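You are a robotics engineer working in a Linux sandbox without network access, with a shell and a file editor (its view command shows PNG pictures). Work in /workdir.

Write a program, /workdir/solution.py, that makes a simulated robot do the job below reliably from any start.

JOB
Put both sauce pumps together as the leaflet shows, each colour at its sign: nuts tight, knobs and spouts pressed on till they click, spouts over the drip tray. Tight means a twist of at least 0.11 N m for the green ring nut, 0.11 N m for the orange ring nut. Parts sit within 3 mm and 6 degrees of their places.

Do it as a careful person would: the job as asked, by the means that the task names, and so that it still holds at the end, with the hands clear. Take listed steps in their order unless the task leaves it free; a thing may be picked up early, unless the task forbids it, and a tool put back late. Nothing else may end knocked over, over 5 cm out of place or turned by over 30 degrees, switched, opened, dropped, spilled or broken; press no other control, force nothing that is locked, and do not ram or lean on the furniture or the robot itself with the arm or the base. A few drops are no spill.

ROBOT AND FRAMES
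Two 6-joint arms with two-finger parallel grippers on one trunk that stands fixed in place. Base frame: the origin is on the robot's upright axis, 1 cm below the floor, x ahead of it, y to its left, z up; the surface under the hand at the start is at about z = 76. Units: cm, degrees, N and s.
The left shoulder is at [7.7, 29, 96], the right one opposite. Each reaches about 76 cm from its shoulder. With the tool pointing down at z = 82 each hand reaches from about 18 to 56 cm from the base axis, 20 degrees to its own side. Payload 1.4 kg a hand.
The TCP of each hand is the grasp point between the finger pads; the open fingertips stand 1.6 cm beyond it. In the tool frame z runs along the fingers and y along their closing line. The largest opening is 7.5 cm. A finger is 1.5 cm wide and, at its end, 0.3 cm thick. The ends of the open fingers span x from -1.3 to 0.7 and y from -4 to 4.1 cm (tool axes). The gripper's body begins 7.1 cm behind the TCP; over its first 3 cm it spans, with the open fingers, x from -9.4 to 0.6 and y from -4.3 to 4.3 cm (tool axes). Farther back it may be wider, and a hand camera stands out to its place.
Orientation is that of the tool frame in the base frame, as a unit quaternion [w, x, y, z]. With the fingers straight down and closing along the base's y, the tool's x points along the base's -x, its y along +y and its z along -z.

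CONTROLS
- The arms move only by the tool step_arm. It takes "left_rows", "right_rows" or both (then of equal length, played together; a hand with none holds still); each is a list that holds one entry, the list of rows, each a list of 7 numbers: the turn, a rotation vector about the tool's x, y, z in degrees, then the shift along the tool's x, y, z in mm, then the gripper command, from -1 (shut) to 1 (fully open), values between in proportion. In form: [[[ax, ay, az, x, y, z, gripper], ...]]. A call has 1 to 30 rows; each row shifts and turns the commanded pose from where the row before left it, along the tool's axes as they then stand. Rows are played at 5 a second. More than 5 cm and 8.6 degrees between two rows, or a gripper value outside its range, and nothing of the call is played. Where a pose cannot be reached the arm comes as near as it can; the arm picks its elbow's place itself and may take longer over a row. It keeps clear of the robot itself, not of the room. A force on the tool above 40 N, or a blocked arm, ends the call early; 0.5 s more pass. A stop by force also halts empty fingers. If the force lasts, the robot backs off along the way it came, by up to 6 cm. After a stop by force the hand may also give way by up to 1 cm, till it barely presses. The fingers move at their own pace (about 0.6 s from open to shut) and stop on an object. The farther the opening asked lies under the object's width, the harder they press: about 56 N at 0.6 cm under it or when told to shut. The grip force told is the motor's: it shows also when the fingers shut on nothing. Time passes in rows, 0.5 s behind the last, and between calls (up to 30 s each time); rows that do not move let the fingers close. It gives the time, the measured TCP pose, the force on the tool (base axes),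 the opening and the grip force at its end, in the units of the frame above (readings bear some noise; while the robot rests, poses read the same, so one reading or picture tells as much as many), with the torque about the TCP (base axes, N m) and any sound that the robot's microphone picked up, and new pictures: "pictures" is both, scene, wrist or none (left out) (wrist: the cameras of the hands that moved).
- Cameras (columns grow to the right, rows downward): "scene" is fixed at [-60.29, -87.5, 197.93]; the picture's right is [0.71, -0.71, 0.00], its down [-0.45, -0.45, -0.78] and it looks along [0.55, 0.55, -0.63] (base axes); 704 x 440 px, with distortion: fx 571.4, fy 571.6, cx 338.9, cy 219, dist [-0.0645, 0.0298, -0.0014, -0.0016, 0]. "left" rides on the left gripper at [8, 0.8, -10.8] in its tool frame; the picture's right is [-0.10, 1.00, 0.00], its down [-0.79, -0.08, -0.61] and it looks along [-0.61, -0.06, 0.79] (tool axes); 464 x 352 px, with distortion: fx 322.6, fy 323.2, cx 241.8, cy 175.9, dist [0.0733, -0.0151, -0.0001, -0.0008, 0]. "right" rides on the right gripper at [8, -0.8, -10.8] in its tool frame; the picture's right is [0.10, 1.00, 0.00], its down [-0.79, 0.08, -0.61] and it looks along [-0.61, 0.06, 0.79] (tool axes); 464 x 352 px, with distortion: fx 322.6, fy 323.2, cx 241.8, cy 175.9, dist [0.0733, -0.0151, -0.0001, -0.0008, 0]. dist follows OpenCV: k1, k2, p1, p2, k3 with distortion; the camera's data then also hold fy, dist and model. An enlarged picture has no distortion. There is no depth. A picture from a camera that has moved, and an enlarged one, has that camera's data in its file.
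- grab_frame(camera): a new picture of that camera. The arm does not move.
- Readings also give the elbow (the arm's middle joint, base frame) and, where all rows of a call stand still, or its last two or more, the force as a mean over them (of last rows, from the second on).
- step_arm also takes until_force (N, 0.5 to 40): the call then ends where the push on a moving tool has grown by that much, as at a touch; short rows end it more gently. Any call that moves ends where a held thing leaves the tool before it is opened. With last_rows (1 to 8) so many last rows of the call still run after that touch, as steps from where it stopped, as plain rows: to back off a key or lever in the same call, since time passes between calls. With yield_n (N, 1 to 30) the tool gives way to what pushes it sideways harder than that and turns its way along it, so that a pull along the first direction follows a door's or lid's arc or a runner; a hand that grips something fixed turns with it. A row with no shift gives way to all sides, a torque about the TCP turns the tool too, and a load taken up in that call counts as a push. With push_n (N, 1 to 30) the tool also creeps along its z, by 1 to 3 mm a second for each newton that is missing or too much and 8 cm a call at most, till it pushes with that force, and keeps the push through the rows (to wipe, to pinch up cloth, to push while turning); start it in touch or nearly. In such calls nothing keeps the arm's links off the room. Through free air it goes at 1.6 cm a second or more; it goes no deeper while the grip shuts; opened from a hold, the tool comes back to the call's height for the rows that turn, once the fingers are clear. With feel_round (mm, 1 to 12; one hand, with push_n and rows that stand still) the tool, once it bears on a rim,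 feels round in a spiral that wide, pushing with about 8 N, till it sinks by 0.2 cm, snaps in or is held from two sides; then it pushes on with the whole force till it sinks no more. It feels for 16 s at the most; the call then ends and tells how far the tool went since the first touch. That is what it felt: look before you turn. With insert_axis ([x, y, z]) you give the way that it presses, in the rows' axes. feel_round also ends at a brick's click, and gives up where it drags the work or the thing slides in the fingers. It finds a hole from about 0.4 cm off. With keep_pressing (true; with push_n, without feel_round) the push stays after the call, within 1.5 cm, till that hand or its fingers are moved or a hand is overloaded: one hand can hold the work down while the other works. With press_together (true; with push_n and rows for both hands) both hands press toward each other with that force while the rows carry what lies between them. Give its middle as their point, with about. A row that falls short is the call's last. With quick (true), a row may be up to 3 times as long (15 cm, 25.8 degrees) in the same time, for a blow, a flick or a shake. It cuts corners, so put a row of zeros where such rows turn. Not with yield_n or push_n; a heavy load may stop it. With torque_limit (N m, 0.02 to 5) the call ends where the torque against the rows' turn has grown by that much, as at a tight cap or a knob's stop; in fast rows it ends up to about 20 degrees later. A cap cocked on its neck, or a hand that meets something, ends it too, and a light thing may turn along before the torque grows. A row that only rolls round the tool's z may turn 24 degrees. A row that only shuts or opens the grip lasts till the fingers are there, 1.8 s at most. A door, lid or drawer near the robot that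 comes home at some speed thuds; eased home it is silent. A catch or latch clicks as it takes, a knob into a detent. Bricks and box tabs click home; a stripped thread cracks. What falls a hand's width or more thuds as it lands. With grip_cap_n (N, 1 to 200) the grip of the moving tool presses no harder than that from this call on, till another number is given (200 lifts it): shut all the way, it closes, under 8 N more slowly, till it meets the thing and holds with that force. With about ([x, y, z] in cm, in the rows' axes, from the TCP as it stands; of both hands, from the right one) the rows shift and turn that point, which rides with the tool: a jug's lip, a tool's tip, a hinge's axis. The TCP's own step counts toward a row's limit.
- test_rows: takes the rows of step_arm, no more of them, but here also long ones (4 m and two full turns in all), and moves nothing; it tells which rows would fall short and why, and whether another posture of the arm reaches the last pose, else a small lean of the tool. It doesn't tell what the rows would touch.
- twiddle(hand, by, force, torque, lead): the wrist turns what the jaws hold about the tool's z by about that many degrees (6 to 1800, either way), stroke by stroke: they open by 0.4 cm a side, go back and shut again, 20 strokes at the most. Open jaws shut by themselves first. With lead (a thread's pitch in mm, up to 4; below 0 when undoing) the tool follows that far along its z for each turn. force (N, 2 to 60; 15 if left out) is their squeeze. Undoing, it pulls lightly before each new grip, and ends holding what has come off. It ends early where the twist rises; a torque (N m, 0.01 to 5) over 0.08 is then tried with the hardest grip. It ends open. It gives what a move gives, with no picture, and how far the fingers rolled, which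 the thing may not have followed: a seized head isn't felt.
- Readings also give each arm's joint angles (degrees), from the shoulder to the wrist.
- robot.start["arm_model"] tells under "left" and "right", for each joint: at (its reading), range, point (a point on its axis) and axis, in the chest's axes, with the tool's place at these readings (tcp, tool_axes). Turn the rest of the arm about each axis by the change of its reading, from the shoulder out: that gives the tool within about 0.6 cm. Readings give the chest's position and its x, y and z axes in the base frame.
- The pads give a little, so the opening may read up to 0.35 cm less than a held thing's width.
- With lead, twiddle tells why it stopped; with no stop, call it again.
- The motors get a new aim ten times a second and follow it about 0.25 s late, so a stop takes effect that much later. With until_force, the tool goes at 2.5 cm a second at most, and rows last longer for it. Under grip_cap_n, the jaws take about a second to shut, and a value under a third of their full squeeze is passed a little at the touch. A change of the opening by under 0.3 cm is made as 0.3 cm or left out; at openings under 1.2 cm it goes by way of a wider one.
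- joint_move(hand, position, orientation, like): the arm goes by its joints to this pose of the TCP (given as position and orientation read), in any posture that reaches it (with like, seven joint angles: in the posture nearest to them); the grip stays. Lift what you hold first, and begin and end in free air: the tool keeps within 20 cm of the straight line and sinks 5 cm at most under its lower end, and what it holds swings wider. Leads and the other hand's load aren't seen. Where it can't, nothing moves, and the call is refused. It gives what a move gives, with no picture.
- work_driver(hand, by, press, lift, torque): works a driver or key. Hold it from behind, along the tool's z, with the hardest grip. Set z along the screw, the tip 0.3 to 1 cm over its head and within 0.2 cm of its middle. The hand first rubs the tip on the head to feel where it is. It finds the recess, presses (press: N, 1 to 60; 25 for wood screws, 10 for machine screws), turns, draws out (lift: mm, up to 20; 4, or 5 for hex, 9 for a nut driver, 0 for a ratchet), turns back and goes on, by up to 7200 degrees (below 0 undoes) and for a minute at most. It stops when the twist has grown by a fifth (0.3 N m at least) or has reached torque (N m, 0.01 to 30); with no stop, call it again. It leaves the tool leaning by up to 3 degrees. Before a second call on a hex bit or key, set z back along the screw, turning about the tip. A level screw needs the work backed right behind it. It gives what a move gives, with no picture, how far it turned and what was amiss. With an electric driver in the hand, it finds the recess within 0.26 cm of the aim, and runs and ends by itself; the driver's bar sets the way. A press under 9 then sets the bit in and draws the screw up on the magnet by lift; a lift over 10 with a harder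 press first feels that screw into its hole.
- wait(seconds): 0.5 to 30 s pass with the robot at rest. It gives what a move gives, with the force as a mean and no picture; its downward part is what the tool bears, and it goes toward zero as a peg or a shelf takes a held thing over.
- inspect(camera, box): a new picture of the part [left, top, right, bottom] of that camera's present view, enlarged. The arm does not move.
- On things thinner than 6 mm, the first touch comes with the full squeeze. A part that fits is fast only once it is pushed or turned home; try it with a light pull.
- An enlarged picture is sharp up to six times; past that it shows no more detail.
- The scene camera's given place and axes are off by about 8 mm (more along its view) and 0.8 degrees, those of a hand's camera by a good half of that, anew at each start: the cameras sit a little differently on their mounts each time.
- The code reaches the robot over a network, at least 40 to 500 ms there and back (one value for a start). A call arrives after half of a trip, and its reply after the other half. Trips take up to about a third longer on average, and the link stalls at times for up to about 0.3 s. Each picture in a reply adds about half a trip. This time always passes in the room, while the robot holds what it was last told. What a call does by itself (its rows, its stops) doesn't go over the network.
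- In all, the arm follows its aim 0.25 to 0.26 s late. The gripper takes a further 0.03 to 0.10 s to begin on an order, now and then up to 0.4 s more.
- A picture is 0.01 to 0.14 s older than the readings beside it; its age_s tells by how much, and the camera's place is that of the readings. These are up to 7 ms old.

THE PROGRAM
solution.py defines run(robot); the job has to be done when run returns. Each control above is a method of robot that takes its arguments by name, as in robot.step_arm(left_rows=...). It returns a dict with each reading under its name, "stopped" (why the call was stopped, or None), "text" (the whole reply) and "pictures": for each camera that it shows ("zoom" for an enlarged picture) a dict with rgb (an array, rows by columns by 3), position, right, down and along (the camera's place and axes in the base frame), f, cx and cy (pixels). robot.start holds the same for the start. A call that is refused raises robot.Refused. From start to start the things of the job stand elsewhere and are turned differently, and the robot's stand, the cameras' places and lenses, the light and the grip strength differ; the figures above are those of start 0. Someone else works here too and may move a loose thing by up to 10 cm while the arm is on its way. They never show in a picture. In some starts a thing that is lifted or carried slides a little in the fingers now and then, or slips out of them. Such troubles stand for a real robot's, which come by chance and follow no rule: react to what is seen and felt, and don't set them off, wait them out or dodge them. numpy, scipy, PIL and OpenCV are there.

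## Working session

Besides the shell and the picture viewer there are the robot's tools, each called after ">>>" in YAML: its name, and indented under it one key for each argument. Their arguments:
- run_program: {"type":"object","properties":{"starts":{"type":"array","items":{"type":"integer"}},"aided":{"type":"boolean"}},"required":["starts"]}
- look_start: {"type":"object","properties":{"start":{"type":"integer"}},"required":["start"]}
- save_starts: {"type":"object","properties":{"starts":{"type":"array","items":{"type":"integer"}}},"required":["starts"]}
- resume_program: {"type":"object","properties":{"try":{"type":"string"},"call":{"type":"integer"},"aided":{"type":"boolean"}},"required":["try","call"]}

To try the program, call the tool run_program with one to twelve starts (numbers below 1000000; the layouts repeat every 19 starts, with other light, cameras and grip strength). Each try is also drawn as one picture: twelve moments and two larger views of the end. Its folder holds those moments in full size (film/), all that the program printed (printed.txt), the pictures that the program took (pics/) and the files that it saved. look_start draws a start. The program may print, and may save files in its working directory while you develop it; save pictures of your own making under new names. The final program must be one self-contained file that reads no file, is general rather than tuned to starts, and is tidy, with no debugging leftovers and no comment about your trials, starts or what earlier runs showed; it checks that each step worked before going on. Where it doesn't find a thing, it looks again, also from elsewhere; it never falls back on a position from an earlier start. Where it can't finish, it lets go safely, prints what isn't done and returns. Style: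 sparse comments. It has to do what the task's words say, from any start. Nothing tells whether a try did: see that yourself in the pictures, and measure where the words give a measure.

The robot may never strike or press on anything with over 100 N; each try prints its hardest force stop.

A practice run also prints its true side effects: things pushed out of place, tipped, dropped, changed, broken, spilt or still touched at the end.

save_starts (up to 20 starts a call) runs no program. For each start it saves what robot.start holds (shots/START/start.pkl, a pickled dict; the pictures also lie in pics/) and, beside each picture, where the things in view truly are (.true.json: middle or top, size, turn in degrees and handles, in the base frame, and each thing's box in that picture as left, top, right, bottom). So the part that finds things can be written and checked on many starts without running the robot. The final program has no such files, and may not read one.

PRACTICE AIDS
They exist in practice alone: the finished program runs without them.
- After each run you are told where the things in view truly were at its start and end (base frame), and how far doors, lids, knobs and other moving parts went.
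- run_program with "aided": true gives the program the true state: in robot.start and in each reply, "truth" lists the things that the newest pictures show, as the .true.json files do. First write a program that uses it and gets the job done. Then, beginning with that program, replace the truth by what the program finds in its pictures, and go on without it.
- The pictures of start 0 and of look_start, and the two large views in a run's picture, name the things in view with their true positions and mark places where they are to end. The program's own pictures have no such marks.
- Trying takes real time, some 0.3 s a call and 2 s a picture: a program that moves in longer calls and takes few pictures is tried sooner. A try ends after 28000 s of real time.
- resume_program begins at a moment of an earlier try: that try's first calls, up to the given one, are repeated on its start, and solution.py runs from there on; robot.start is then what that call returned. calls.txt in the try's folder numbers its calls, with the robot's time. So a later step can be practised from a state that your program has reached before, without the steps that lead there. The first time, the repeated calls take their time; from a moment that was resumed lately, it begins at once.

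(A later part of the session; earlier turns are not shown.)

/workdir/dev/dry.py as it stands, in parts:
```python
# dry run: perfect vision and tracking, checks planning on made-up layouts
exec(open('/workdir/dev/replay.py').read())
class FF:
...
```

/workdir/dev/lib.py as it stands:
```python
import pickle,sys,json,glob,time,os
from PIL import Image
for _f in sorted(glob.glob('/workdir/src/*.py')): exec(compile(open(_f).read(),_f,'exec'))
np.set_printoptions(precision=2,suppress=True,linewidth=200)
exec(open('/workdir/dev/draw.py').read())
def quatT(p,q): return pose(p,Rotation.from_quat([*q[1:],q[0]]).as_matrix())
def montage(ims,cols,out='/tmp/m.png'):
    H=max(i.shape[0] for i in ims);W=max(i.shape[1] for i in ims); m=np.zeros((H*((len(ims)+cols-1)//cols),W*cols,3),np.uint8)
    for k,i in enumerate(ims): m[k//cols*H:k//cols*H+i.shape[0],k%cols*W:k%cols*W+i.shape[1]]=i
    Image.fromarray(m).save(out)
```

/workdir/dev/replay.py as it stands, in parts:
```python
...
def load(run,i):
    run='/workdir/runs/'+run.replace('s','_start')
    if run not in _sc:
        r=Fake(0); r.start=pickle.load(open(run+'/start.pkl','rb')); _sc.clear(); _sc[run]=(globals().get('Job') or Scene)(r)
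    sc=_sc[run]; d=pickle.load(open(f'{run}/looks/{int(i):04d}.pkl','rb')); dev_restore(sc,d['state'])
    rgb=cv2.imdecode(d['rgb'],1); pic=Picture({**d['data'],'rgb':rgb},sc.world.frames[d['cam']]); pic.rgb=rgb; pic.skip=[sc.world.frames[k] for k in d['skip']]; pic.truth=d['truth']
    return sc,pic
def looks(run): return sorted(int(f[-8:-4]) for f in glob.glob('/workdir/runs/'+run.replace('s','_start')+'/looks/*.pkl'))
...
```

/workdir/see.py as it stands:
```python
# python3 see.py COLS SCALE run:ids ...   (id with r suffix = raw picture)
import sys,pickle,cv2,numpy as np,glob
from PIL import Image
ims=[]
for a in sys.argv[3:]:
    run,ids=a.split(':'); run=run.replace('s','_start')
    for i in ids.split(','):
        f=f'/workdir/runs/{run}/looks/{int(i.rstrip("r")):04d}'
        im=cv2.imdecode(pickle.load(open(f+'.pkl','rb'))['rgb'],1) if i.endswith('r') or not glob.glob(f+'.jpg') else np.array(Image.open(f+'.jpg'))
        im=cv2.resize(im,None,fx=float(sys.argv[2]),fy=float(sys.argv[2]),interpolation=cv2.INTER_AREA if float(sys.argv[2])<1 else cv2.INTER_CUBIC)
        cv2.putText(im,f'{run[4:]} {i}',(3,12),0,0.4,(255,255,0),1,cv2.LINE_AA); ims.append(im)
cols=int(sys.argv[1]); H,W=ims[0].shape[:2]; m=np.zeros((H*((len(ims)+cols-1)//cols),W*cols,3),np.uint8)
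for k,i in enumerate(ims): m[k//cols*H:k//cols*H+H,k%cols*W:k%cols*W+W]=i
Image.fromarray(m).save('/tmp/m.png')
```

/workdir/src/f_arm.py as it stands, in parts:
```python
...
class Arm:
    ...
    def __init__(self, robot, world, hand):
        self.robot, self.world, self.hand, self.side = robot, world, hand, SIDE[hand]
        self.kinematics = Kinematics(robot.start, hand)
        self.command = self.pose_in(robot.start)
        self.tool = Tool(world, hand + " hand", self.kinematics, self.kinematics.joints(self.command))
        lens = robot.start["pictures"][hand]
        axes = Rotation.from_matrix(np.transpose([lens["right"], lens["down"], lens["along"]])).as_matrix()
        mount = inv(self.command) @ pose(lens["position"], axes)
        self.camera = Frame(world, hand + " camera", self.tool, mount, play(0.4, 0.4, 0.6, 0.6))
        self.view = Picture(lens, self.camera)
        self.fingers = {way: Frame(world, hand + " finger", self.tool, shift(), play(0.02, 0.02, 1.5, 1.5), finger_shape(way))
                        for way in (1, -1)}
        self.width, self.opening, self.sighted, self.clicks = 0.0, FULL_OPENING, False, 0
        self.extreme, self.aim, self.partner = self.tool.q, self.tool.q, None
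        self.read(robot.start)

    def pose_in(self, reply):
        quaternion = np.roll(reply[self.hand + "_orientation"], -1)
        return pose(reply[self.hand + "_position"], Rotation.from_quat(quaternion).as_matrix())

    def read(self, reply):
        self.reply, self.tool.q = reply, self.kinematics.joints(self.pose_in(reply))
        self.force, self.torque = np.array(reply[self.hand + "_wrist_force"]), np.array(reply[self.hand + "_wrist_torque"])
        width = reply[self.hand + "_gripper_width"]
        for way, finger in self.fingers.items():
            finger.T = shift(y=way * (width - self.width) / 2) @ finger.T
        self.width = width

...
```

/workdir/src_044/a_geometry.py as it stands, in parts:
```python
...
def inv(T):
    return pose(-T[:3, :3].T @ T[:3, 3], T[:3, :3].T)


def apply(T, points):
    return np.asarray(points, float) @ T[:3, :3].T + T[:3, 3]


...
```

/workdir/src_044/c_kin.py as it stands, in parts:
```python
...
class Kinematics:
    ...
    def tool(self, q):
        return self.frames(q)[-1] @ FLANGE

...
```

View /tmp/m.png

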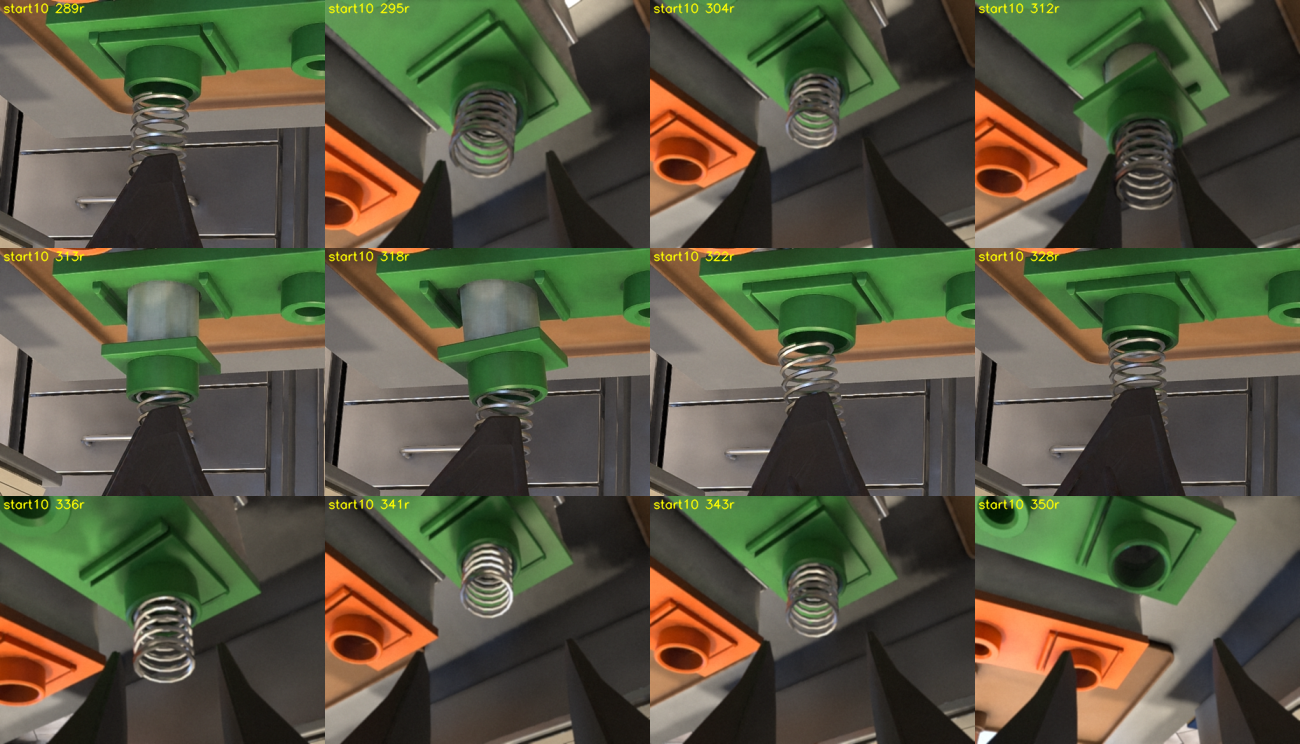

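```bash
cd /workdir && awk '/^== green nut/,/^== orange nut/' runs/045_start9/printed.txt | grep -v -E "^   look|step_arm" | cut -c1-150 | awk 'NR<=2 || /\[5[2-9][0-9]\]|\[6[0-9][0-9]\]|Trouble/' | grep -v -E "right (err|to)" | head -150
```

```text
== green nut @call 433 t=901 real=1067
  to_seat[433] green nut left cost 12 lean 25 pad [0.   0.   1.25] goal [55.54 14.54 87.04] yaw -28.6 tilt 0.2
  move[523] left err [0.3  0.29 0.02] F [-4.7  0.9 -0.1] M [ 0.01 -0.06  0.07]
  twist[523] -72 False rise 0.04 
  grip[524] left (5.45,) width 5.42 F [-0.4 -0.4  0.6] grip 0.0
  reach[527] left err [ 0.3  -0.02  0.92] F [ 0.2 -0.6  8.7]
  grip[528] left (0, 21) width 3.94 F [-0.7 -0.6  9.5] grip 17.9
  move[531] left err [-0.95 -0.38 -0.97] F [-3.8 -0.3  7.5] M [-0.13 -0.21  0.  ]
  twist[531] 32 True rise 0.01 
  grip[532] left (5.45,) width 5.42 F [-2.4  0.5  3.5] grip 0.3
  reach[536] left err [-0.21 -0.7   0.45] F [-2.3 -2.2  8.4]
  grip[537] left (0, 21) width 3.86 F [-1.5 -2.9  7.4] grip 16.9
  move[539] left err [-1.18 -0.63 -0.57] F [-4.1 -4.1  6.1] M [-0.1  -0.13  0.01]
  twist[539] 48 True rise 0.00 
  grip[540] left (5.15,) width 5.11 F [-6.7 -2.3  7.6] grip 0.1
  move[541] left err [-1.01  0.94 -5.02] F [ 0.8 -1.2 -2.1] M [-0.08 -0.09 -0.07]
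  likeliest[543] green nut score 0.25 proof 0.19 station 0.23
Trouble: the left arm fell short.
  move[545] left err [-0.44  0.32  0.12] F [ 4.4 -2.2  0.8] M [-0.09  0.01 -0.01]
  stroke[546] [ 48 -64]
  travel[547] left to [56.04 14.61 95.93] err [-0.9   1.01  0.45] q [-18.  53. -59.  72.   1.   1.]
  move[549] left err [-0.7   0.07 -0.3 ] F [ 2.6 -1.1  0.3] M [-0.01  0.05  0.  ]
  grip[550] left (5.45,) width 5.62 F [ 1.6  0.3 -0.7] grip 0.2
  reach[553] left err [-0.16  0.    0.02] F [ 3.4 -1.1  1.3]
  grip[554] left (0, 21) width 3.86 F [ 2.2 -1.2  2. ] grip 17.6
Trouble: stopped in row 2 (left hand): the held thing left the tool; the commanded pose is now the measured one.
  grip[558] left (2.4,) width 2.46 F [-1.5 -0.7 -1.6] grip 0.1
  move[559] left err [-0.18  0.25 -0.07] F [-5.6  1.8 -2.3] M [-0.03 -0.04 -0.01]
  stroke[560] [ 56 -64]
  move[562] left err [-0.29 -0.12 -1.03] F [ 0.  -0.5  0.5] M [-0.02 -0.01  0.  ]
  travel[562] left to [55.44 14.51 96.26] err [-0.29 -0.12 -1.03] q [-19.  49. -49.  65.   0.  -1.]
  move[564] left err [ 0.08 -0.33  0.42] F [-0.9  0.8  0.1] M [0.01 0.02 0.03]
  grip[565] left (5.45,) width 5.34 F [-1.8  0.6  0. ] grip 0.1
  reach[568] left err [0.05 0.   0.14] F [ 2.4 -1.3  0.3]
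  grip[569] left (0, 21) width 3.82 F [-1.   0.1  0.1] grip 17.2
Trouble: stopped in row 2 (left hand): the held thing left the tool; the commanded pose is now the measured one.
  grip[573] left (3.38,) width 3.39 F [1.2 0.1 0.8] grip 0.0
  move[574] left err [-0.25  0.34 -0.1 ] F [-1.6  0.2 -1.2] M [-0.01 -0.06 -0.04]
  stroke[575] [ 56 -64]
  move[577] left err [-0.26 -0.15 -0.7 ] F [ 6.4 -2.1  1.1] M [ 0.    0.07 -0.01]
  travel[577] left to [55.47 14.52 96.  ] err [-0.26 -0.15 -0.7 ] q [-20.  47. -46.  62.   1.  -0.]
  move[579] left err [-0.08 -0.24 -0.18] F [ 0.4 -0.8  0.6] M [0.02 0.03 0.  ]
  grip[580] left (5.45,) width 5.42 F [ 1.  -1.   0.6] grip 0.1
  reach[583] left err [ 0.02  0.01 -0.08] F [ 3.7 -1.1  0.2]
  grip[584] left (0, 21) width 3.82 F [1.3 0.1 0.8] grip 16.2
Trouble: stopped in row 2 (left hand): the held thing left the tool; the commanded pose is now the measured one.
  grip[588] left (2.4,) width 2.46 F [ 0.3 -0.5  0.6] grip 0.0
  move[589] left err [-0.29  0.29 -0.26] F [-3.3  1.2 -1.3] M [-0.01 -0.04  0.  ]
  stroke[590] [ 56 -72]
  move[592] left err [-0.31 -0.06 -1.02] F [ 3.8 -1.   0.9] M [0.01 0.04 0.03]
  travel[592] left to [55.29 14.5  95.97] err [-0.31 -0.06 -1.02] q [-20.  47. -45.  62.   1.  -0.]
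  move[594] left err [ 0.09 -0.04  0.41] F [0.6 0.9 1.9] M [0.03 0.03 0.02]
  grip[595] left (5.45,) width 5.34 F [-0.8  0.4  1.1] grip 0.1
  reach[598] left err [-0.02  0.12 -0.1 ] F [ 2.4 -1.4 -0.1]
  grip[599] left (0, 21) width 3.86 F [ 2.5 -0.8  0.5] grip 17.3
  move[601] left err [-0.03  0.02 -0.15] F [-3.8  0.4 -0.2] M [-0.04 -0.01  0.16]
  twist[601] 40 True rise 0.00 
  grip[602] left (5.45,) width 5.42 F [-0.3 -0.6  0.7] grip 0.0
  reach[606] left err [-0.09 -0.22  0.11] F [ 3.1 -0.8 -0.8]
  grip[607] left (0, 21) width 3.9 F [-0.6  0.2  0.2] grip 18.1
Trouble: stopped in row 2 (left hand): the held thing left the tool; the commanded pose is now the measured one.
  grip[613] left (2.4,) width 2.38 F [-0.3  0.4 -0.4] grip 0.1
  move[614] left err [-0.26 -0.01 -0.3 ] F [-2.6  0.7 -1.6] M [-0.04 -0.01  0.04]
  stroke[615] [ 64 -64]
  move[617] left err [-0.14 -0.12 -0.25] F [ 1.7 -0.4 -0.4] M [0.02 0.02 0.  ]
  travel[617] left to [55.3  14.44 96.02] err [-0.14 -0.12 -0.25] q [-20.  46. -45.  62.  -0.   3.]
  move[619] left err [ 0.03 -0.06 -0.  ] F [ 2.9 -0.4  1.5] M [0.08 0.01 0.  ]
  grip[620] left (5.45,) width 5.38 F [-3.1  0.2  0.5] grip 0.1
  reach[625] left err [ 0.22  0.23 -0.02] F [ 2.4 -1.4  1.5]
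  grip[626] left (0, 21) width 3.78 F [ 1.7 -0.1  2.2] grip 17.7
Trouble: stopped in row 2 (left hand): the held thing left the tool; the commanded pose is now the measured one.
  grip[630] left (2.45,) width 2.46 F [ 1.2 -0.5 -0.1] grip 0.1
  move[631] left err [-0.04  0.12 -0.04] F [-3.4  1.1 -1.4] M [ 0.   -0.05  0.  ]
  stroke[632] [ 64 -64]
  move[634] left err [-0.42  0.1  -1.44] F [ 4.  -2.5  0.7] M [0.05 0.04 0.01]
  travel[634] left to [55.45 14.44 95.96] err [-0.42  0.1  -1.44] q [-19.  48. -44.  60.   0.   2.]
  move[636] left err [ 0.16 -0.29  0.72] F [ 1.  -1.2  0.4] M [0.01 0.03 0.01]
  grip[637] left (5.45,) width 5.38 F [ 2.8 -1.4  0.6] grip 0.0
  reach[640] left err [-0.05 -0.13 -0.09] F [ 2.8 -1.5  0.2]
  grip[641] left (0, 21) width 3.82 F [ 1.7 -0.9  1.5] grip 17.8
  move[643] left err [-0.1  -0.01 -0.26] F [-4.7  2.1  0.4] M [-0.03  0.01  0.04]
  twist[643] 48 True rise 0.00 
  grip[644] left (5.45,) width 5.46 F [-2.4  1.1 -0.5] grip 0.1
  reach[647] left err [0.   0.07 0.03] F [ 1.5 -0.4  0.7]
  grip[648] left (0, 21) width 3.9 F [-2.6  1.3 -0.8] grip 17.2
  move[650] left err [-0.42  0.01 -0.51] F [-4.5  0.8 -1.4] M [-0.04  0.03  0.11]
  twist[650] 48 True rise 0.00 
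  grip[651] left (5.15,) width 5.19 F [-2.5  0.8 -0.3] grip 0.0
  move[652] left err [-0.5   0.64 -2.38] F [ 1.2  0.1 -0.8] M [-0.05 -0.1  -0.02]
  likeliest[654] green nut score 0.73 proof 0.80 station 0.76
  check_seat[654] green nut [-0.14 -0.14  0.23] yaw -0.0 tilt 1.7
```

```bash
cd /workdir && awk '/^== green nut/,/^== orange nut/' runs/045_start11/printed.txt | grep -v -E "^   look|step_arm" | cut -c1-150 | awk 'NR<=2 || /\[49[0-9]\]|\[5[0-9][0-9]\]|Trouble|Mz/' | grep -v -E "right (err|to)" | head -70; grep -h "to_seat.*nut" runs/04[245]*/printed.txt | cut -c1-70
```

```text
== green nut @call 402 t=958 real=1247
  to_seat[402] green nut left cost 11 lean 25 pad [0.   0.   1.25] goal [56.02 11.4  85.93] yaw -32.0 tilt 0.1
  move[498] left err [ 0.05 -0.01  0.02] F [ 1.9 -0.5  4.1] M [0.05 0.1  0.12]
  twist[498] -64 False rise 0.03 
  grip[499] left (5.45,) width 5.46 F [ 2.6 -0.5  1. ] grip 0.3
  reach[502] left err [-0.06  0.02 -0.03] F [ 0.9 -0.4  0.2]
  grip[503] left (0, 21) width 3.93 F [0.1 0.1 0.6] grip 17.2
   Mz 0.22 -0.05
   Mz 0.31 -0.05
   Mz 0.2 0.0
Trouble: stopped in row 2 (left hand): the held thing left the tool; the commanded pose is now the measured one.
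  grip[509] left (2.76,) width 2.76 F [-0.7  0.7 -1. ] grip 0.0
  move[510] left err [ 0.02 -0.12 -0.03] F [-4.3  1.7 -1.9] M [-0.06 -0.05  0.04]
  stroke[511] [ 56 -56]
  move[513] left err [-0.31  0.03 -0.44] F [ 5.6 -2.2  2.6] M [ 0.01  0.06 -0.05]
  travel[513] left to [55.42 11.26 94.88] err [-0.31  0.03 -0.44] q [-21.  51. -50.  65.  -2.   1.]
  move[515] left err [ 0.3  -0.06  0.01] F [-2.8  1.3 -0.3] M [0.04 0.   0.02]
  grip[516] left (5.45,) width 5.37 F [ 0.1 -0.2  0.4] grip 0.1
  reach[520] left err [-0.08  0.03  0.11] F [ 5.8 -2.6  0.7]
  grip[521] left (0, 21) width 3.84 F [ 0.7 -0.5 -1.7] grip 17.4
   Mz 0.39 -0.03
  move[523] left err [ 0.02 -0.09 -0.3 ] F [-2.3  1.1 -2.6] M [-0.06 -0.02  0.02]
  twist[523] 40 True rise 0.00 
  grip[524] left (5.45,) width 5.43 F [-1.9  1.5 -0.4] grip 0.0
  reach[530] left err [-0.24 -0.18 -0.14] F [ 1.6 -1.6  1.7]
  grip[531] left (0, 21) width 3.87 F [ 2.1 -0.4  0.8] grip 17.3
   Mz 0.32 0.0
   Mz 0.35 -0.01
  move[534] left err [ 0.26  0.12 -0.02] F [-3.2  0.   0.3] M [-0.05 -0.03  0.06]
  twist[534] 24 True rise 0.00 
  grip[535] left (5.15,) width 5.13 F [-2.7  1.6  0.2] grip 0.0
  move[536] left err [0.22 0.31 0.24] F [-4.1  1.3  0.1] M [-0.01 -0.06  0.01]
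  likeliest[538] green nut score 0.69 proof 0.83 station 0.76
  check_seat[538] green nut [0.   0.01 0.01] yaw 0.0 tilt 0.1
  to_seat[418] green nut left cost 6 lean 20 pad [0.   0.   1.25] goal
  to_seat[520] orange nut right cost 36 lean 50 pad [0.   0.   1.25] g
  to_seat[435] green nut left cost 18 lean 25 pad [0.   0.   1.25] goa
  to_seat[560] orange nut right cost 18 lean 30 pad [0.   0.   1.25] g
  to_seat[582] green nut left cost 27 lean 10 pad [0.   0.   1.25] goa
  to_seat[677] orange nut right cost 30 lean 35 pad [0.   0.   1.25] g
  to_seat[402] green nut left cost 11 lean 25 pad [0.   0.   1.25] goa
  to_seat[538] orange nut right cost 33 lean 40 pad [0.   0.   1.25] g
  to_seat[366] green nut left cost 11 lean 25 pad [0.   0.   1.25] goa
  to_seat[474] orange nut right cost 9 lean 20 pad [0.   0.   1.25] go
  to_seat[433] green nut left cost 12 lean 25 pad [0.   0.   1.25] goa
  to_seat[654] orange nut right cost 32 lean 45 pad [0.   0.   1.25] g
```

```bash
cd /workdir; grep -l crack runs/*/printed.txt; for f in runs/03[78]_start* runs/04[245]_start*; do echo $f; awk '/^== (green|orange) nut/{p=1; printf "\n  %s:",$2} /^== green collar/{p=0} p&&/grip\[.*\(0, 2[16]\)/{g=$NF; w=$6; new=1} p&&/Mz/{if(new)printf " [g%s w%s]",g,w; new=0; printf " %s",($2>$3?$2:$3)} p&&/^Trouble/{printf " X"} END{print ""}' $f/printed.txt | sed -E 's/^(  [a-z]+:).*(.{230})$/\1 ..\2/' ; done | grep -v '^$'; python3 see.py 4 0.7 045s9:526,534,542,543
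```

```text
runs/037_start38
runs/037_start39
  green: [g17.4 w3.94] 0.22 0.23 0.5 [g17.1 w3.88] 0.44
  orange: [g17.7 w3.91] 0.18 [g16.5 w3.94] 0.22 0.45 [g17.2 w3.88] 0.49
runs/038_start38
  green: [g16.8 w3.85] 0.23 0.31 0.18 0.44 [g16.9 w3.95] 0.24 0.49
  orange: [g16.7 w3.85] 0.18 0.43 [g16.8 w3.88] 0.46
runs/038_start43
  green: [g19.5 w3.95] 0.25 0.44 [g18.0 w3.84] 0.62
  orange: X [g19.0 w3.95] 0.43 [g18.6 w3.89] 0.27 0.45
runs/042_start41
runs/042_start42
  green: [g17.3 w3.93] 0.37 [g17.7 w3.86] 0.49
  orange: X [g17.6 w3.86] 0.3 X [g17.0 w5.21] 0.25 [g17.6 w3.83] 0.19 X [g17.9 w3.83] 0.56 [g17.1 w3.93] 0.35
runs/044_start40
  green: [g17.2 w3.88] 0.26 0.29 0.41 [g17.2 w3.93] 0.33 0.32 0.47
  orange: [g17.4 w3.91] 0.38 [g16.9 w3.93] 0.49
runs/044_start41
  green: [g17.1 w3.84] 0.2 0.37 0.2 [g17.1 w3.9] 0.41
  orange: [g17.4 w3.93] 0.44 [g17.6 w3.93] 0.3 0.27 0.51
runs/045_start10
runs/045_start11
  green: [g17.2 w3.93] 0.22 0.31 0.2 X [g17.4 w3.84] 0.39 [g17.3 w3.87] 0.32 0.35
  orange: [g16.5 w3.96] 0.18 0.4 [g17.0 w3.93] 0.41
runs/045_start8
  green: [g16.3 w3.9] 0.34 [g16.7 w3.91] 0.34
  orange: [g17.0 w3.96] 0.23 0.42 [g16.5 w3.87] 0.33 0.34
runs/045_start9
  green: [g17.9 w3.94] 0.22 0.39 [g16.9 w3.86] 0.43 X [g17.6 w3.86] 0.2 X [g17.2 w3.82] 0.32 0.31 X [g16.2 w3.82] 0.33 X [g17.3 w3.86] 0.44 [g18.1 w3.9] 0.3 0.3 0.18 X X [g17.8 w3.82] 0.51 [g17.2 w3.9] 0.51
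  orange: [g16.8 w3.94] 0.23 0.2 0.55 [g17.9 w3.94] 0.19 0.51
```

View /tmp/m.png

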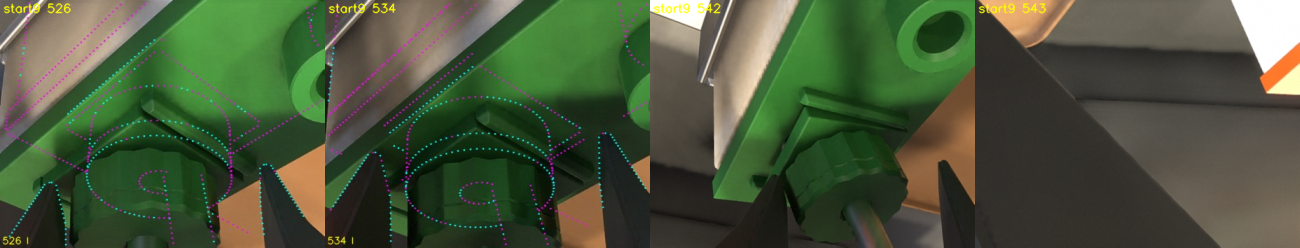

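```bash
cd /workdir && awk '/^== green nut/,/^== orange nut/' runs/045_start9/printed.txt | cut -c1-150 | awk '/stroke/{p=1} /\[529\]|\[531\]/{exit} p' | grep -v "grip\["
```

```text
  stroke[456] [ 64 -72]
   look 459 l x2.5 lfing:76 lfing:64 gjar:33 glid:3 gbarr:23 gpist:33 gnut:41
  reach[462] left err [-0.07 -0.15 -0.05] F [ 2.3 -0.8  0.3]
  move[465] left err [ 0.38  0.54 -0.19] F [-3.1  1.  -2.1] M [ 0.   -0.04  0.04]
  twist[465] -72 False rise 0.83 
   look 468 l x2.5 lfing:77 lfing:62 gjar:21 glid:2 gbarr:22 gpist:27 gnut:41
  reach[469] left err [0.03 0.03 0.21] F [ 1.6 -0.8  0.7]
  move[472] left err [ 0.61  0.33 -0.35] F [-3.1  0.4 -1.6] M [-0.01 -0.08  0.08]
  twist[472] -72 False rise 0.71 
   look 475 l x2.5 lfing:74 lfing:59 gtray:0 gjar:28 glid:2 gbarr:3 gpist:33 gnut:38
  reach[477] left err [-0.06 -0.27 -0.09] F [ 2.5 -0.9 -0.5]
  move[480] left err [0.36 0.81 0.04] F [-2.9  1.1  0.2] M [ 0.01 -0.04  0.04]
  twist[480] -72 False rise 0.61 
   look 483 l x2.4 lfing:77 lfing:58 gjar:33 glid:2 gbarr:28 gpist:37 gnut:40
  reach[484] left err [-0.    0.02  0.26] F [ 0.6 -1.1 -0.2]
  move[487] left err [ 0.35  0.54 -0.18] F [ 3.8 -1.2 -0.6] M [0.   0.02 0.01]
  twist[487] -72 False rise 0.50 
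   look 490 l x2.5 lfing:77 lfing:69 gjar:22 glid:3 gbarr:27 gpist:40 gnut:43
  reach[491] left err [ 0.04 -0.03  0.08] F [ 5.3 -2.8  0.7]
  move[494] left err [0.28 0.57 0.03] F [ 3.6 -0.2  2.5] M [ 0.07  0.09 -0.02]
  twist[494] -72 False rise 0.39 
   look 497 l x2.5 lfing:79 lfing:65 gjar:27 glid:4 gbarr:31 gpist:26 gnut:48
  reach[498] left err [-0.02  0.07  0.08] F [ 1.6 -1.6  5. ]
  move[501] left err [0.23 0.55 0.07] F [-4.5  1.1  0.2] M [0.08 0.   0.03]
  twist[501] -72 False rise 0.27 
   look 504 l x2.5 lfing:75 lfing:69 gtray:6 gjar:36 glid:2 gbarr:27 gpist:24 gnut:40
  reach[505] left err [-0.07 -0.07  0.2 ] F [ 2.3 -0.5 -0.6]
  move[508] left err [0.5  0.34 0.14] F [ 0.1 -0.4 -0.2] M [ 0.02 -0.08  0.03]
  twist[508] -72 False rise 0.16 
   look 511 l x2.5 lfing:79 lfing:74 gtray:6 gjar:1 glid:5 gbarr:32 gpist:23 gnut:41
  reach[512] left err [-0.03 -0.03  0.2 ] F [ 2.7 -0.8  2.7]
  move[523] left err [0.3  0.29 0.02] F [-4.7  0.9 -0.1] M [ 0.01 -0.06  0.07]
  twist[523] -72 False rise 0.04 
   look 526 l x2.5 lfing:74 lfing:80 gtray:6 gjar:16 glid:3 gbarr:31 gpist:38 gnut:39
  reach[527] left err [ 0.3  -0.02  0.92] F [ 0.2 -0.6  8.7]
   Mz 0.22 0.04
   Mz 0.39 0.03
```

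```bash
cd /workdir && awk '/^== green nut/,/stroke/' runs/045_start9/printed.txt | cut -c1-190 | tail -32;  ls runs/045_start9/looks | grep -E "^04[45].*pkl" | tr '\n' ' '; python3 see.py 4 0.7 045s9:452,453,459,459r,468,490,511,548
```

```text
== green nut @call 433 t=901 real=1067
  to_seat[433] green nut left cost 12 lean 25 pad [0.   0.   1.25] goal [55.54 14.54 87.04] yaw -28.6 tilt 0.2
  travel[434] right to [ 28. -34. 102.] err [-0.16 -0.06 -0.11] q [-11. -11.  15.  76.  -0.  -9.]
  travel[435] left to [37.14 40.97 81.66] err [-0.09  0.04 -0.11] q [18. 13. 41.  8. -3.  7.]
   look 436 l x1.7 lfing:82 lfing:81 gtray:76 gnut:83 gcoll:77 gknob:72 gspou:56
  sees[436] green nut True 0.83 [37.52 41.16 75.75] yaw 2.0 tilt 0.4
  settle[437] err [-0.02  0.01  0.  ] F [-0.2  0.1  0.3]
   look 438 l x1.6 lfing:81 lfing:64 gtray:81 gnut:81 gcoll:75 gknob:72 gspou:68
  sees[438] green nut True 0.80 [37.54 41.16 75.76] yaw 2.0 tilt 0.4
  reach[439] left err [-0.04  0.11  0.06] F [ 0.2 -0.1  0.9]
  grip[440] left (0, 30.0) width 3.82 F [0.3 0.2 1.9] grip 29.3
  move[441] left err [0.07 0.09 0.08] F [ 1.1  0.7 -2.3] M [ 0.03 -0.03 -0.01]
  move[443] left err [-0.06 -0.17 -0.13] F [ 3.8 -1.2  1.5] M [0.02 0.03 0.01]
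  travel[443] left to [55.1  14.76 96.24] err [-0.06 -0.17 -0.13] q [-20.  45. -43.  60.   1.   1.]
  travel[444] right to [ 49.33  -8.57 101.85] err [ 0.    0.02 -0.14] q [ 20.  35. -37.  69.  23. -43.]
   look 445 r x1.0 rfing:77 rfing:74 stat:61 gtray:75 gjar:56 glid:78 gbarr:67 gpist:52 gnut:70 gcoll:69 gknob:75 gspou:47 ojar:63 olid:76 obarr:56 opist:51
  likeliest[447] green nut score 0.68 proof 0.73 station 0.72
   look 446 l x1.9 lfing:69 lfing:75 stat:56 glid:80 gbarr:79 gpist:81 gnut:78 otray:61 ojar:60 olid:81 obarr:40
   look 447 r x4.8 gtray:81 gpist:76 gnut:66
  sight[447] green nut 0.68 off [-0.22  0.4   7.67] yaw 0.2 tilt 1.3 pad [0.02 0.01 1.3 ] lean 24.6
  settle[450] err [ 0.04 -0.03 -0.01] F [ 2.3 -0.8  0.3]
  likeliest[452] green nut score 0.67 proof 0.77 station 0.73
   look 451 l x2.0 lfing:69 lfing:75 glid:82 gbarr:78 gpist:81 gnut:79 otray:62 ojar:63 olid:80 obarr:41
   look 452 r x4.9 gtray:82 gpist:81 gnut:63
  sight[452] green nut 0.67 off [0.1  0.01 6.99] yaw 0.1 tilt 0.2 pad [0.02 0.01 1.29] lean 24.5
  move[453] left err [-0.01  0.05  0.  ] F [ 4.5 -1.9  0.5] M [-0.02  0.07  0.04]
  work_in[453] True rise 4.22 goal 4.62 miss 0.05
  move[454] left err [0.02 0.01 0.44] F [-0.6 -0.4  3.7] M [ 0.02  0.   -0.01]
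  bear[455] (1.8, 0, 0) d [ 0.07 -0.    0.54] F [ 0.1 -0.9  7.9] M [ 0.07  0.2  -0.03]
  work_in[455] True rise 1.09 goal 1.10 miss 0.07
  travel[456] right to [ 28. -34. 102.] err [ 0.03 -0.01  0.22] q [-11. -11.  14.  77.  -1.  -8.]
  stroke[456] [ 64 -72]
0445.pkl 0446.pkl 0447.pkl 0451.pkl 0452.pkl 0459.pkl Traceback (most recent call last):
  File "/workdir/see.py", line 9, in <module>
    im=cv2.imdecode(pickle.load(open(f+'.pkl','rb'))['rgb'],1) if i.endswith('r') or not glob.glob(f+'.jpg') else np.array(Image.open(f+'.jpg'))
                                ~~~~^^^^^^^^^^^^^^^
FileNotFoundError: [Errno 2] No such file or directory: '/workdir/runs/045_start9/looks/0453.pkl'
```

View /tmp/m.png

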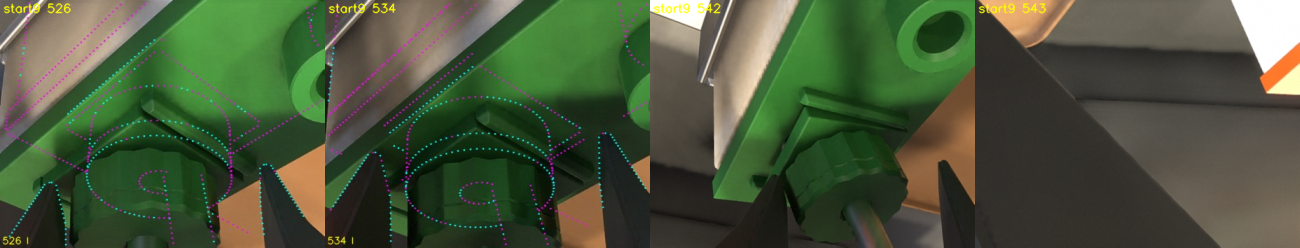

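```bash
cd /workdir && python3 - <<'E'
s=open('see.py').read()
s=s.replace("        im=cv2.imdecode","        if not glob.glob(f+'.*'): print('no',f); continue\n        im=cv2.imdecode") if "        im=cv2.imdecode" in s else s.replace("    im=cv2.imdecode","    if not glob.glob(f+'.*'): print('no',f); continue\n    im=cv2.imdecode")
open('see.py','w').write(s)
E
python3 see.py 4 0.7 045s9:451,452,459,459r,468,490,511,548; for f in runs/03[78]_start* runs/04[245]_start*; do echo -n "$f "; awk '/^== (green|orange) nut/{printf "\n  %s:",$2} /stroke/{p=1} /^==/{p=0} p&&/^   look/{l="-";n="-"; for(i=1;i<=NF;i++){if($i~/^[go]lid/&&l=="-")l=substr($i,6); if($i~/^[go]nut/)n=substr($i,6)}; printf " %s/%s",l,n} END{print ""}' $f/printed.txt; done | grep -v '^$'
```

```text
runs/037_start38 
runs/037_start39 
  green: 86/77 86/76 87/76 85/78 86/79 85/75 86/73 86/79 86/76 80/78 84/-
  orange: 71/69 59/70 77/73 77/74 73/71 76/71 77/68 78/74 79/70 77/74 84/81 83/71
runs/038_start38 
  green: 86/77 87/79 86/78 86/78 86/79 85/79 86/77 86/78 86/81 84/82 -/-
  orange: 74/74 65/74 73/75 67/79 72/76 74/74 75/74 78/70 72/73 86/69 84/77
runs/038_start43 
  green: 77/73 81/74 87/73 87/78 87/73 86/75 87/77 86/75 85/77 86/78 85/75 77/77 79/77 84/73 81/78 80/76 -/- 84/79
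  orange: 78/66 75/70 75/66 77/71 72/66 77/41 76/74 70/63 74/66 67/68 71/68 80/70 82/61 72/67 74/68 81/55 85/76
runs/042_start41 
runs/042_start42 
  green: 87/77 86/75 85/79 85/78 84/78 83/78 85/79 85/78 86/82 -/-
  orange: 77/70 76/67 78/70 80/75 77/72 74/68 77/72 64/66 80/59 77/71 79/72 82/72 78/70 76/72 78/71 75/70 60/70 63/72 77/73 78/76 72/72 77/74 82/70 76/70 77/75 65/60 84/73
runs/044_start40 
  green: 82/71 83/67 79/69 75/52 79/70 75/68 78/66 79/68 76/72 78/70 76/70 77/70 80/-
  orange: 72/72 75/69 76/70 72/71 79/69 77/72 78/73 78/68 78/73 80/70 79/73 75/74 84/68
runs/044_start41 
  green: 86/81 86/81 86/82 86/79 86/80 86/82 86/83 86/80 87/79 -/-
  orange: 79/65 79/63 76/66 78/66 80/67 80/66 79/66 80/69 79/68 79/70 80/68 79/70 76/65 80/71 80/70 78/73 84/72
runs/045_start10 
runs/045_start11 
  green: 48/48 66/27 82/75 84/73 84/77 84/76 85/75 84/73 84/77 85/78 80/66 85/77 85/72 85/82 81/-
  orange: 76/69 76/67 78/66 77/66 76/68 76/68 79/71 79/73 80/73 80/73 78/69 61/63 75/66 80/71 81/73 84/77
runs/045_start8 
  green: 83/73 84/76 84/73 84/75 83/73 83/76 84/76 83/73 84/76 83/74 84/71 83/-
  orange: 76/74 80/75 80/75 80/74 80/74 81/75 82/78 79/77 79/73 80/73 83/76 79/66
runs/045_start9 
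  green: 3/41 2/41 2/38 2/40 3/43 4/48 2/40 5/41 3/39 2/51 77/65 84/75 74/67 86/54 73/66 86/74 76/65 86/53 86/75 70/60 57/43 65/65 80/49 86/76 85/80 60/-
  orange: 78/71 81/69 79/70 80/68 80/72 78/71 77/70 80/69 78/67 79/71 79/74 78/70 79/69 78/69 60/67 85/65
```

View /tmp/m.png

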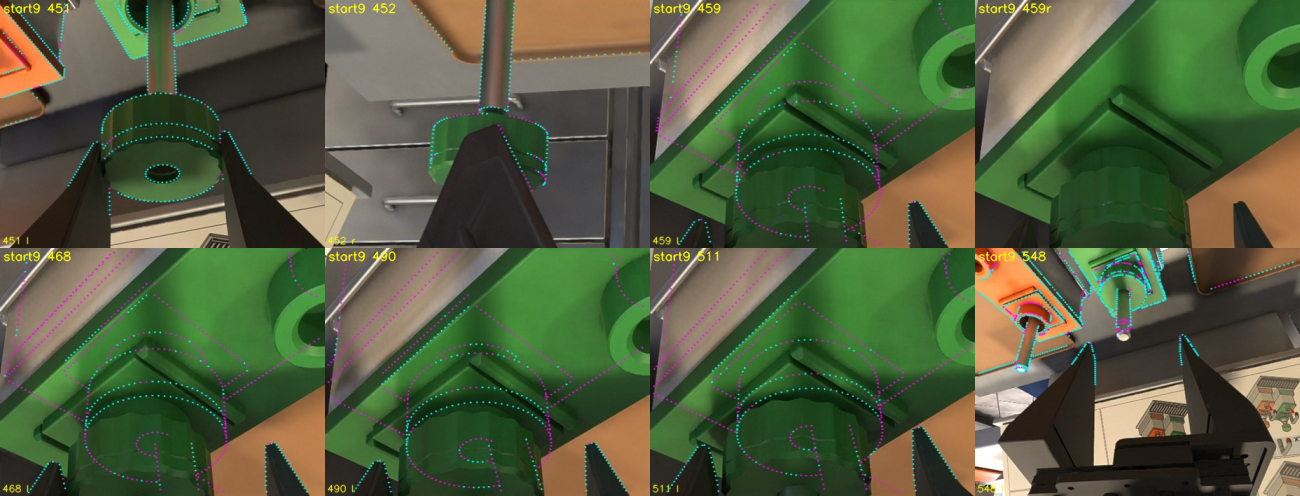

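```bash
cd /workdir && cat > /tmp/t.py <<'E'
exec(open('/workdir/dev/replay.py').read())
for run,rng in (('045s9',(445,560)),('045s11',(420,450))):
  for c in looks(run):
    if not rng[0]<=c<=rng[1]: continue
    sc,pic=load(run,c); d=pickle.load(open('/workdir/runs/'+run.replace('s','_start')+f'/looks/{c:04d}.pkl','rb'))['data']
    arm=[a for a in sc.arms if a.camera is pic.camera][0]; st=arm.robot.start
    m=apply(inv(arm.pose_in(st)),st['pictures'][arm.hand]['position'])
    print(run,c,arm.hand,np.round(np.array(d['position'])-apply(arm.kinematics.tool(arm.tool.q),m),2),d.get('age_s'),np.degrees(arm.tool.q).round(1),np.degrees(arm.tool.q-arm.aim).round(1),np.degrees(arm.tool.bias+arm.tool.drift).round(1))
E
python3 /tmp/t.py; sed -n 455,470p runs/045_start9/calls.txt
```

```text
045s9 445 right [ 0.04 -0.    0.  ] 0.083 [ 20.2  34.8 -37.   69.   23.2 -42.6] [ 0.2  0.2 -0.   0.1  0.  -0.2] [ 1.  -0.3  0.5 -1.6  2.5 -0.8]
045s9 446 left [ 0.05  0.03 -0.02] 0.083 [-19.5  44.8 -42.7  60.    1.2   0.7] [-0.5  0.1  0.  -0.   0.7 -0.2] [ 1.8 -0.   0.5  2.9  1.7 -4.1]
045s9 447 right [ 0.03 -0.01  0.01] 0.085 [ 20.2  34.8 -37.   69.   23.2 -42.6] [ 0.2  0.2 -0.   0.1  0.  -0.2] [ 1.2 -0.4  0.4 -1.7  2.2 -0.7]
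045s9 451 left [ 0.02  0.02 -0.05] 0.073 [-19.2  45.  -41.3  58.3  -0.    0.3] [ 0.1  0.2 -0.4  0.2  0.1 -0.1] [ 1.8 -0.   0.5  2.9  1.9 -4. ]
045s9 452 right [ 0.04 -0.    0.01] 0.085 [ 20.2  34.8 -37.   69.   23.2 -42.6] [ 0.2  0.2 -0.   0.1  0.  -0.2] [ 1.2 -0.5  0.3 -1.6  2.2 -0.7]
045s9 459 left [ 0.02 -0.01  0.01] 0.103 [-22.8  62.1 -63.5  79.8  21.7 -65.6] [-0.2  0.2 -0.5  0.   0.5  0.1] [ 1.8 -0.1  0.4  2.8  1.8 -4. ]
045s9 468 left [-0.01  0.02 -0.03] 0.078 [-22.7  64.5 -67.2  82.6  21.6 -67.5] [ 0.1 -2.4  4.5 -2.4 -0.3  0.3] [ 1.8 -0.4  0.3  3.   1.7 -4. ]
045s9 475 left [-0.03  0.02 -0.02] 0.103 [-22.9  67.3 -69.7  84.3  22.  -67.6] [-0.2 -2.5  6.7 -2.9  0.1 -0.1] [ 1.7 -0.7  0.2  3.   1.7 -4. ]
045s9 483 left [ 0.02  0.01 -0.03] 0.103 [-22.9  63.8 -65.7  81.1  22.6 -66.8] [-0.  -1.1  1.4 -0.7  1.1  0.1] [ 1.8 -0.5  0.3  3.   1.8 -3.9]
045s9 490 left [-0.07  0.01 -0.03] 0.077 [-22.8  66.5 -70.5  83.4  22.  -67. ] [ 0.   2.7 -5.6  3.1  0.6 -0.1] [ 1.8 -0.4  0.4  3.1  1.8 -3.9]
045s9 497 left [ 0.01 -0.01 -0.06] 0.093 [-22.7  63.3 -64.5  79.6  21.5 -66. ] [ 0.1 -0.3  0.4 -0.3  0.4  0.2] [ 1.8 -0.2  0.5  3.1  1.9 -3.9]
045s9 504 left [ 0.01  0.01 -0.02] 0.098 [-22.6  68.6 -72.4  84.3  21.6 -66. ] [-0.  -1.2  4.2 -1.7  0.4  0.1] [ 1.7 -0.4  0.4  3.1  1.8 -3.9]
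045s9 511 left [ 0.02  0.03 -0.05] 0.098 [-22.4  65.1 -66.3  79.8  21.4 -65.3] [ 0.1 -0.4  1.  -0.7  0.1  0.3] [ 1.7 -0.5  0.4  3.2  1.8 -3.9]
045s9 526 left [ 0.01 -0.   -0.  ] 0.104 [-22.7  68.6 -72.5  83.5  21.9 -67. ] [-0.1  2.7 -4.4  2.4  0.2 -0.4] [ 1.7 -0.4  0.4  3.2  1.7 -3.9]
045s9 534 left [-0.01 -0.02 -0.06] 0.094 [-23.2  68.3 -70.1  83.4  22.  -67.3] [-0.8 -2.4  6.2 -3.4  0.1 -0.5] [ 1.6 -0.6  0.2  2.8  1.7 -4. ]
045s9 542 left [-0.   -0.    0.02] 0.091 [-21.4  65.3 -69.7  82.9  20.8 -51.9] [ 0.1  1.7  6.7 -4.3  2.1 -1.6] [ 1.6 -0.6  0.2  3.   1.7 -4. ]
045s9 543 right [0.02 0.   0.01] 0.08 [-11.  -10.9  13.9  76.6  -0.7  -8.4] [ 0.2 -0.1 -0.4  0.3 -0.6  0.7] [ 1.  -0.4  0.5 -1.6  2.4 -0.7]
045s9 548 left [-0.01 -0.01 -0.01] 0.078 [-18.4  53.4 -58.6  71.9   0.9   1.4] [ 0.5  2.4 -6.1  6.9  0.7  1.1] [ 1.7 -0.3  0.3  2.9  1.7 -4. ]
045s9 552 left [-0.02 -0.01 -0.01] 0.094 [-21.8  55.9 -50.3  66.6  18.8 -47.5] [-0.1  0.1 -0.6  0.5  0.6  0.2] [ 1.7  0.1  0.5  2.8  1.7 -4.1]
045s11 421 left [ 0.02  0.01 -0.03] 0.022 [-20.   50.2 -47.1  61.   -2.1  -0.9] [ 0.2  0.5 -0.8  0.4  0.   0.2] [-0.3 -0.5  0.9  0.5  3.4 -1.3]
045s11 422 right [ 0.01 -0.03 -0.03] 0.03 [ 27.7  34.7 -47.9  81.4  11.4 -27.3] [ 0.2 -0.3  0.3  0.1 -0.   0.2] [ 0.7 -0.4  0.5 -0.7 -0.   1.7]
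045s11 428 left [-0.27  0.15 -0.45] 0.045 [-23.4  65.1 -66.9  78.1  18.5 -58.5] [-0.2  0.9 -2.5  0.9  0.2 -0.2] [-0.4 -0.6  0.9  0.5  3.3 -1.3]
045s11 435 left [-0.01  0.04 -0.07] 0.045 [-23.9  70.5 -71.   81.2  20.  -60. ] [-0.4 -1.4  6.1 -2.3 -0.2 -0.5] [-0.6 -1.2  0.9  1.   3.2 -1.2]
045s11 444 left [ 0.22 -0.07  0.1 ] 0.04 [-23.3  64.4 -63.2  75.3  19.2 -56.7] [-0.1 -0.9  1.7 -1.1  0.4  0.2] [-0.6 -0.8  1.   0.8  3.2 -1.2]
455 952.7 s step_arm
456 956.8 s step_arm
457 958.4 s step_arm
458 961.3 s step_arm
459 961.4 s inspect
460 963.9 s step_arm
461 965.9 s step_arm
462 968.0 s step_arm
463 970.9 s step_arm
464 975.1 s step_arm
465 976.0 s step_arm
466 977.4 s step_arm
467 981.8 s step_arm
468 982.0 s inspect
469 984.5 s step_arm
470 987.5 s step_arm
```

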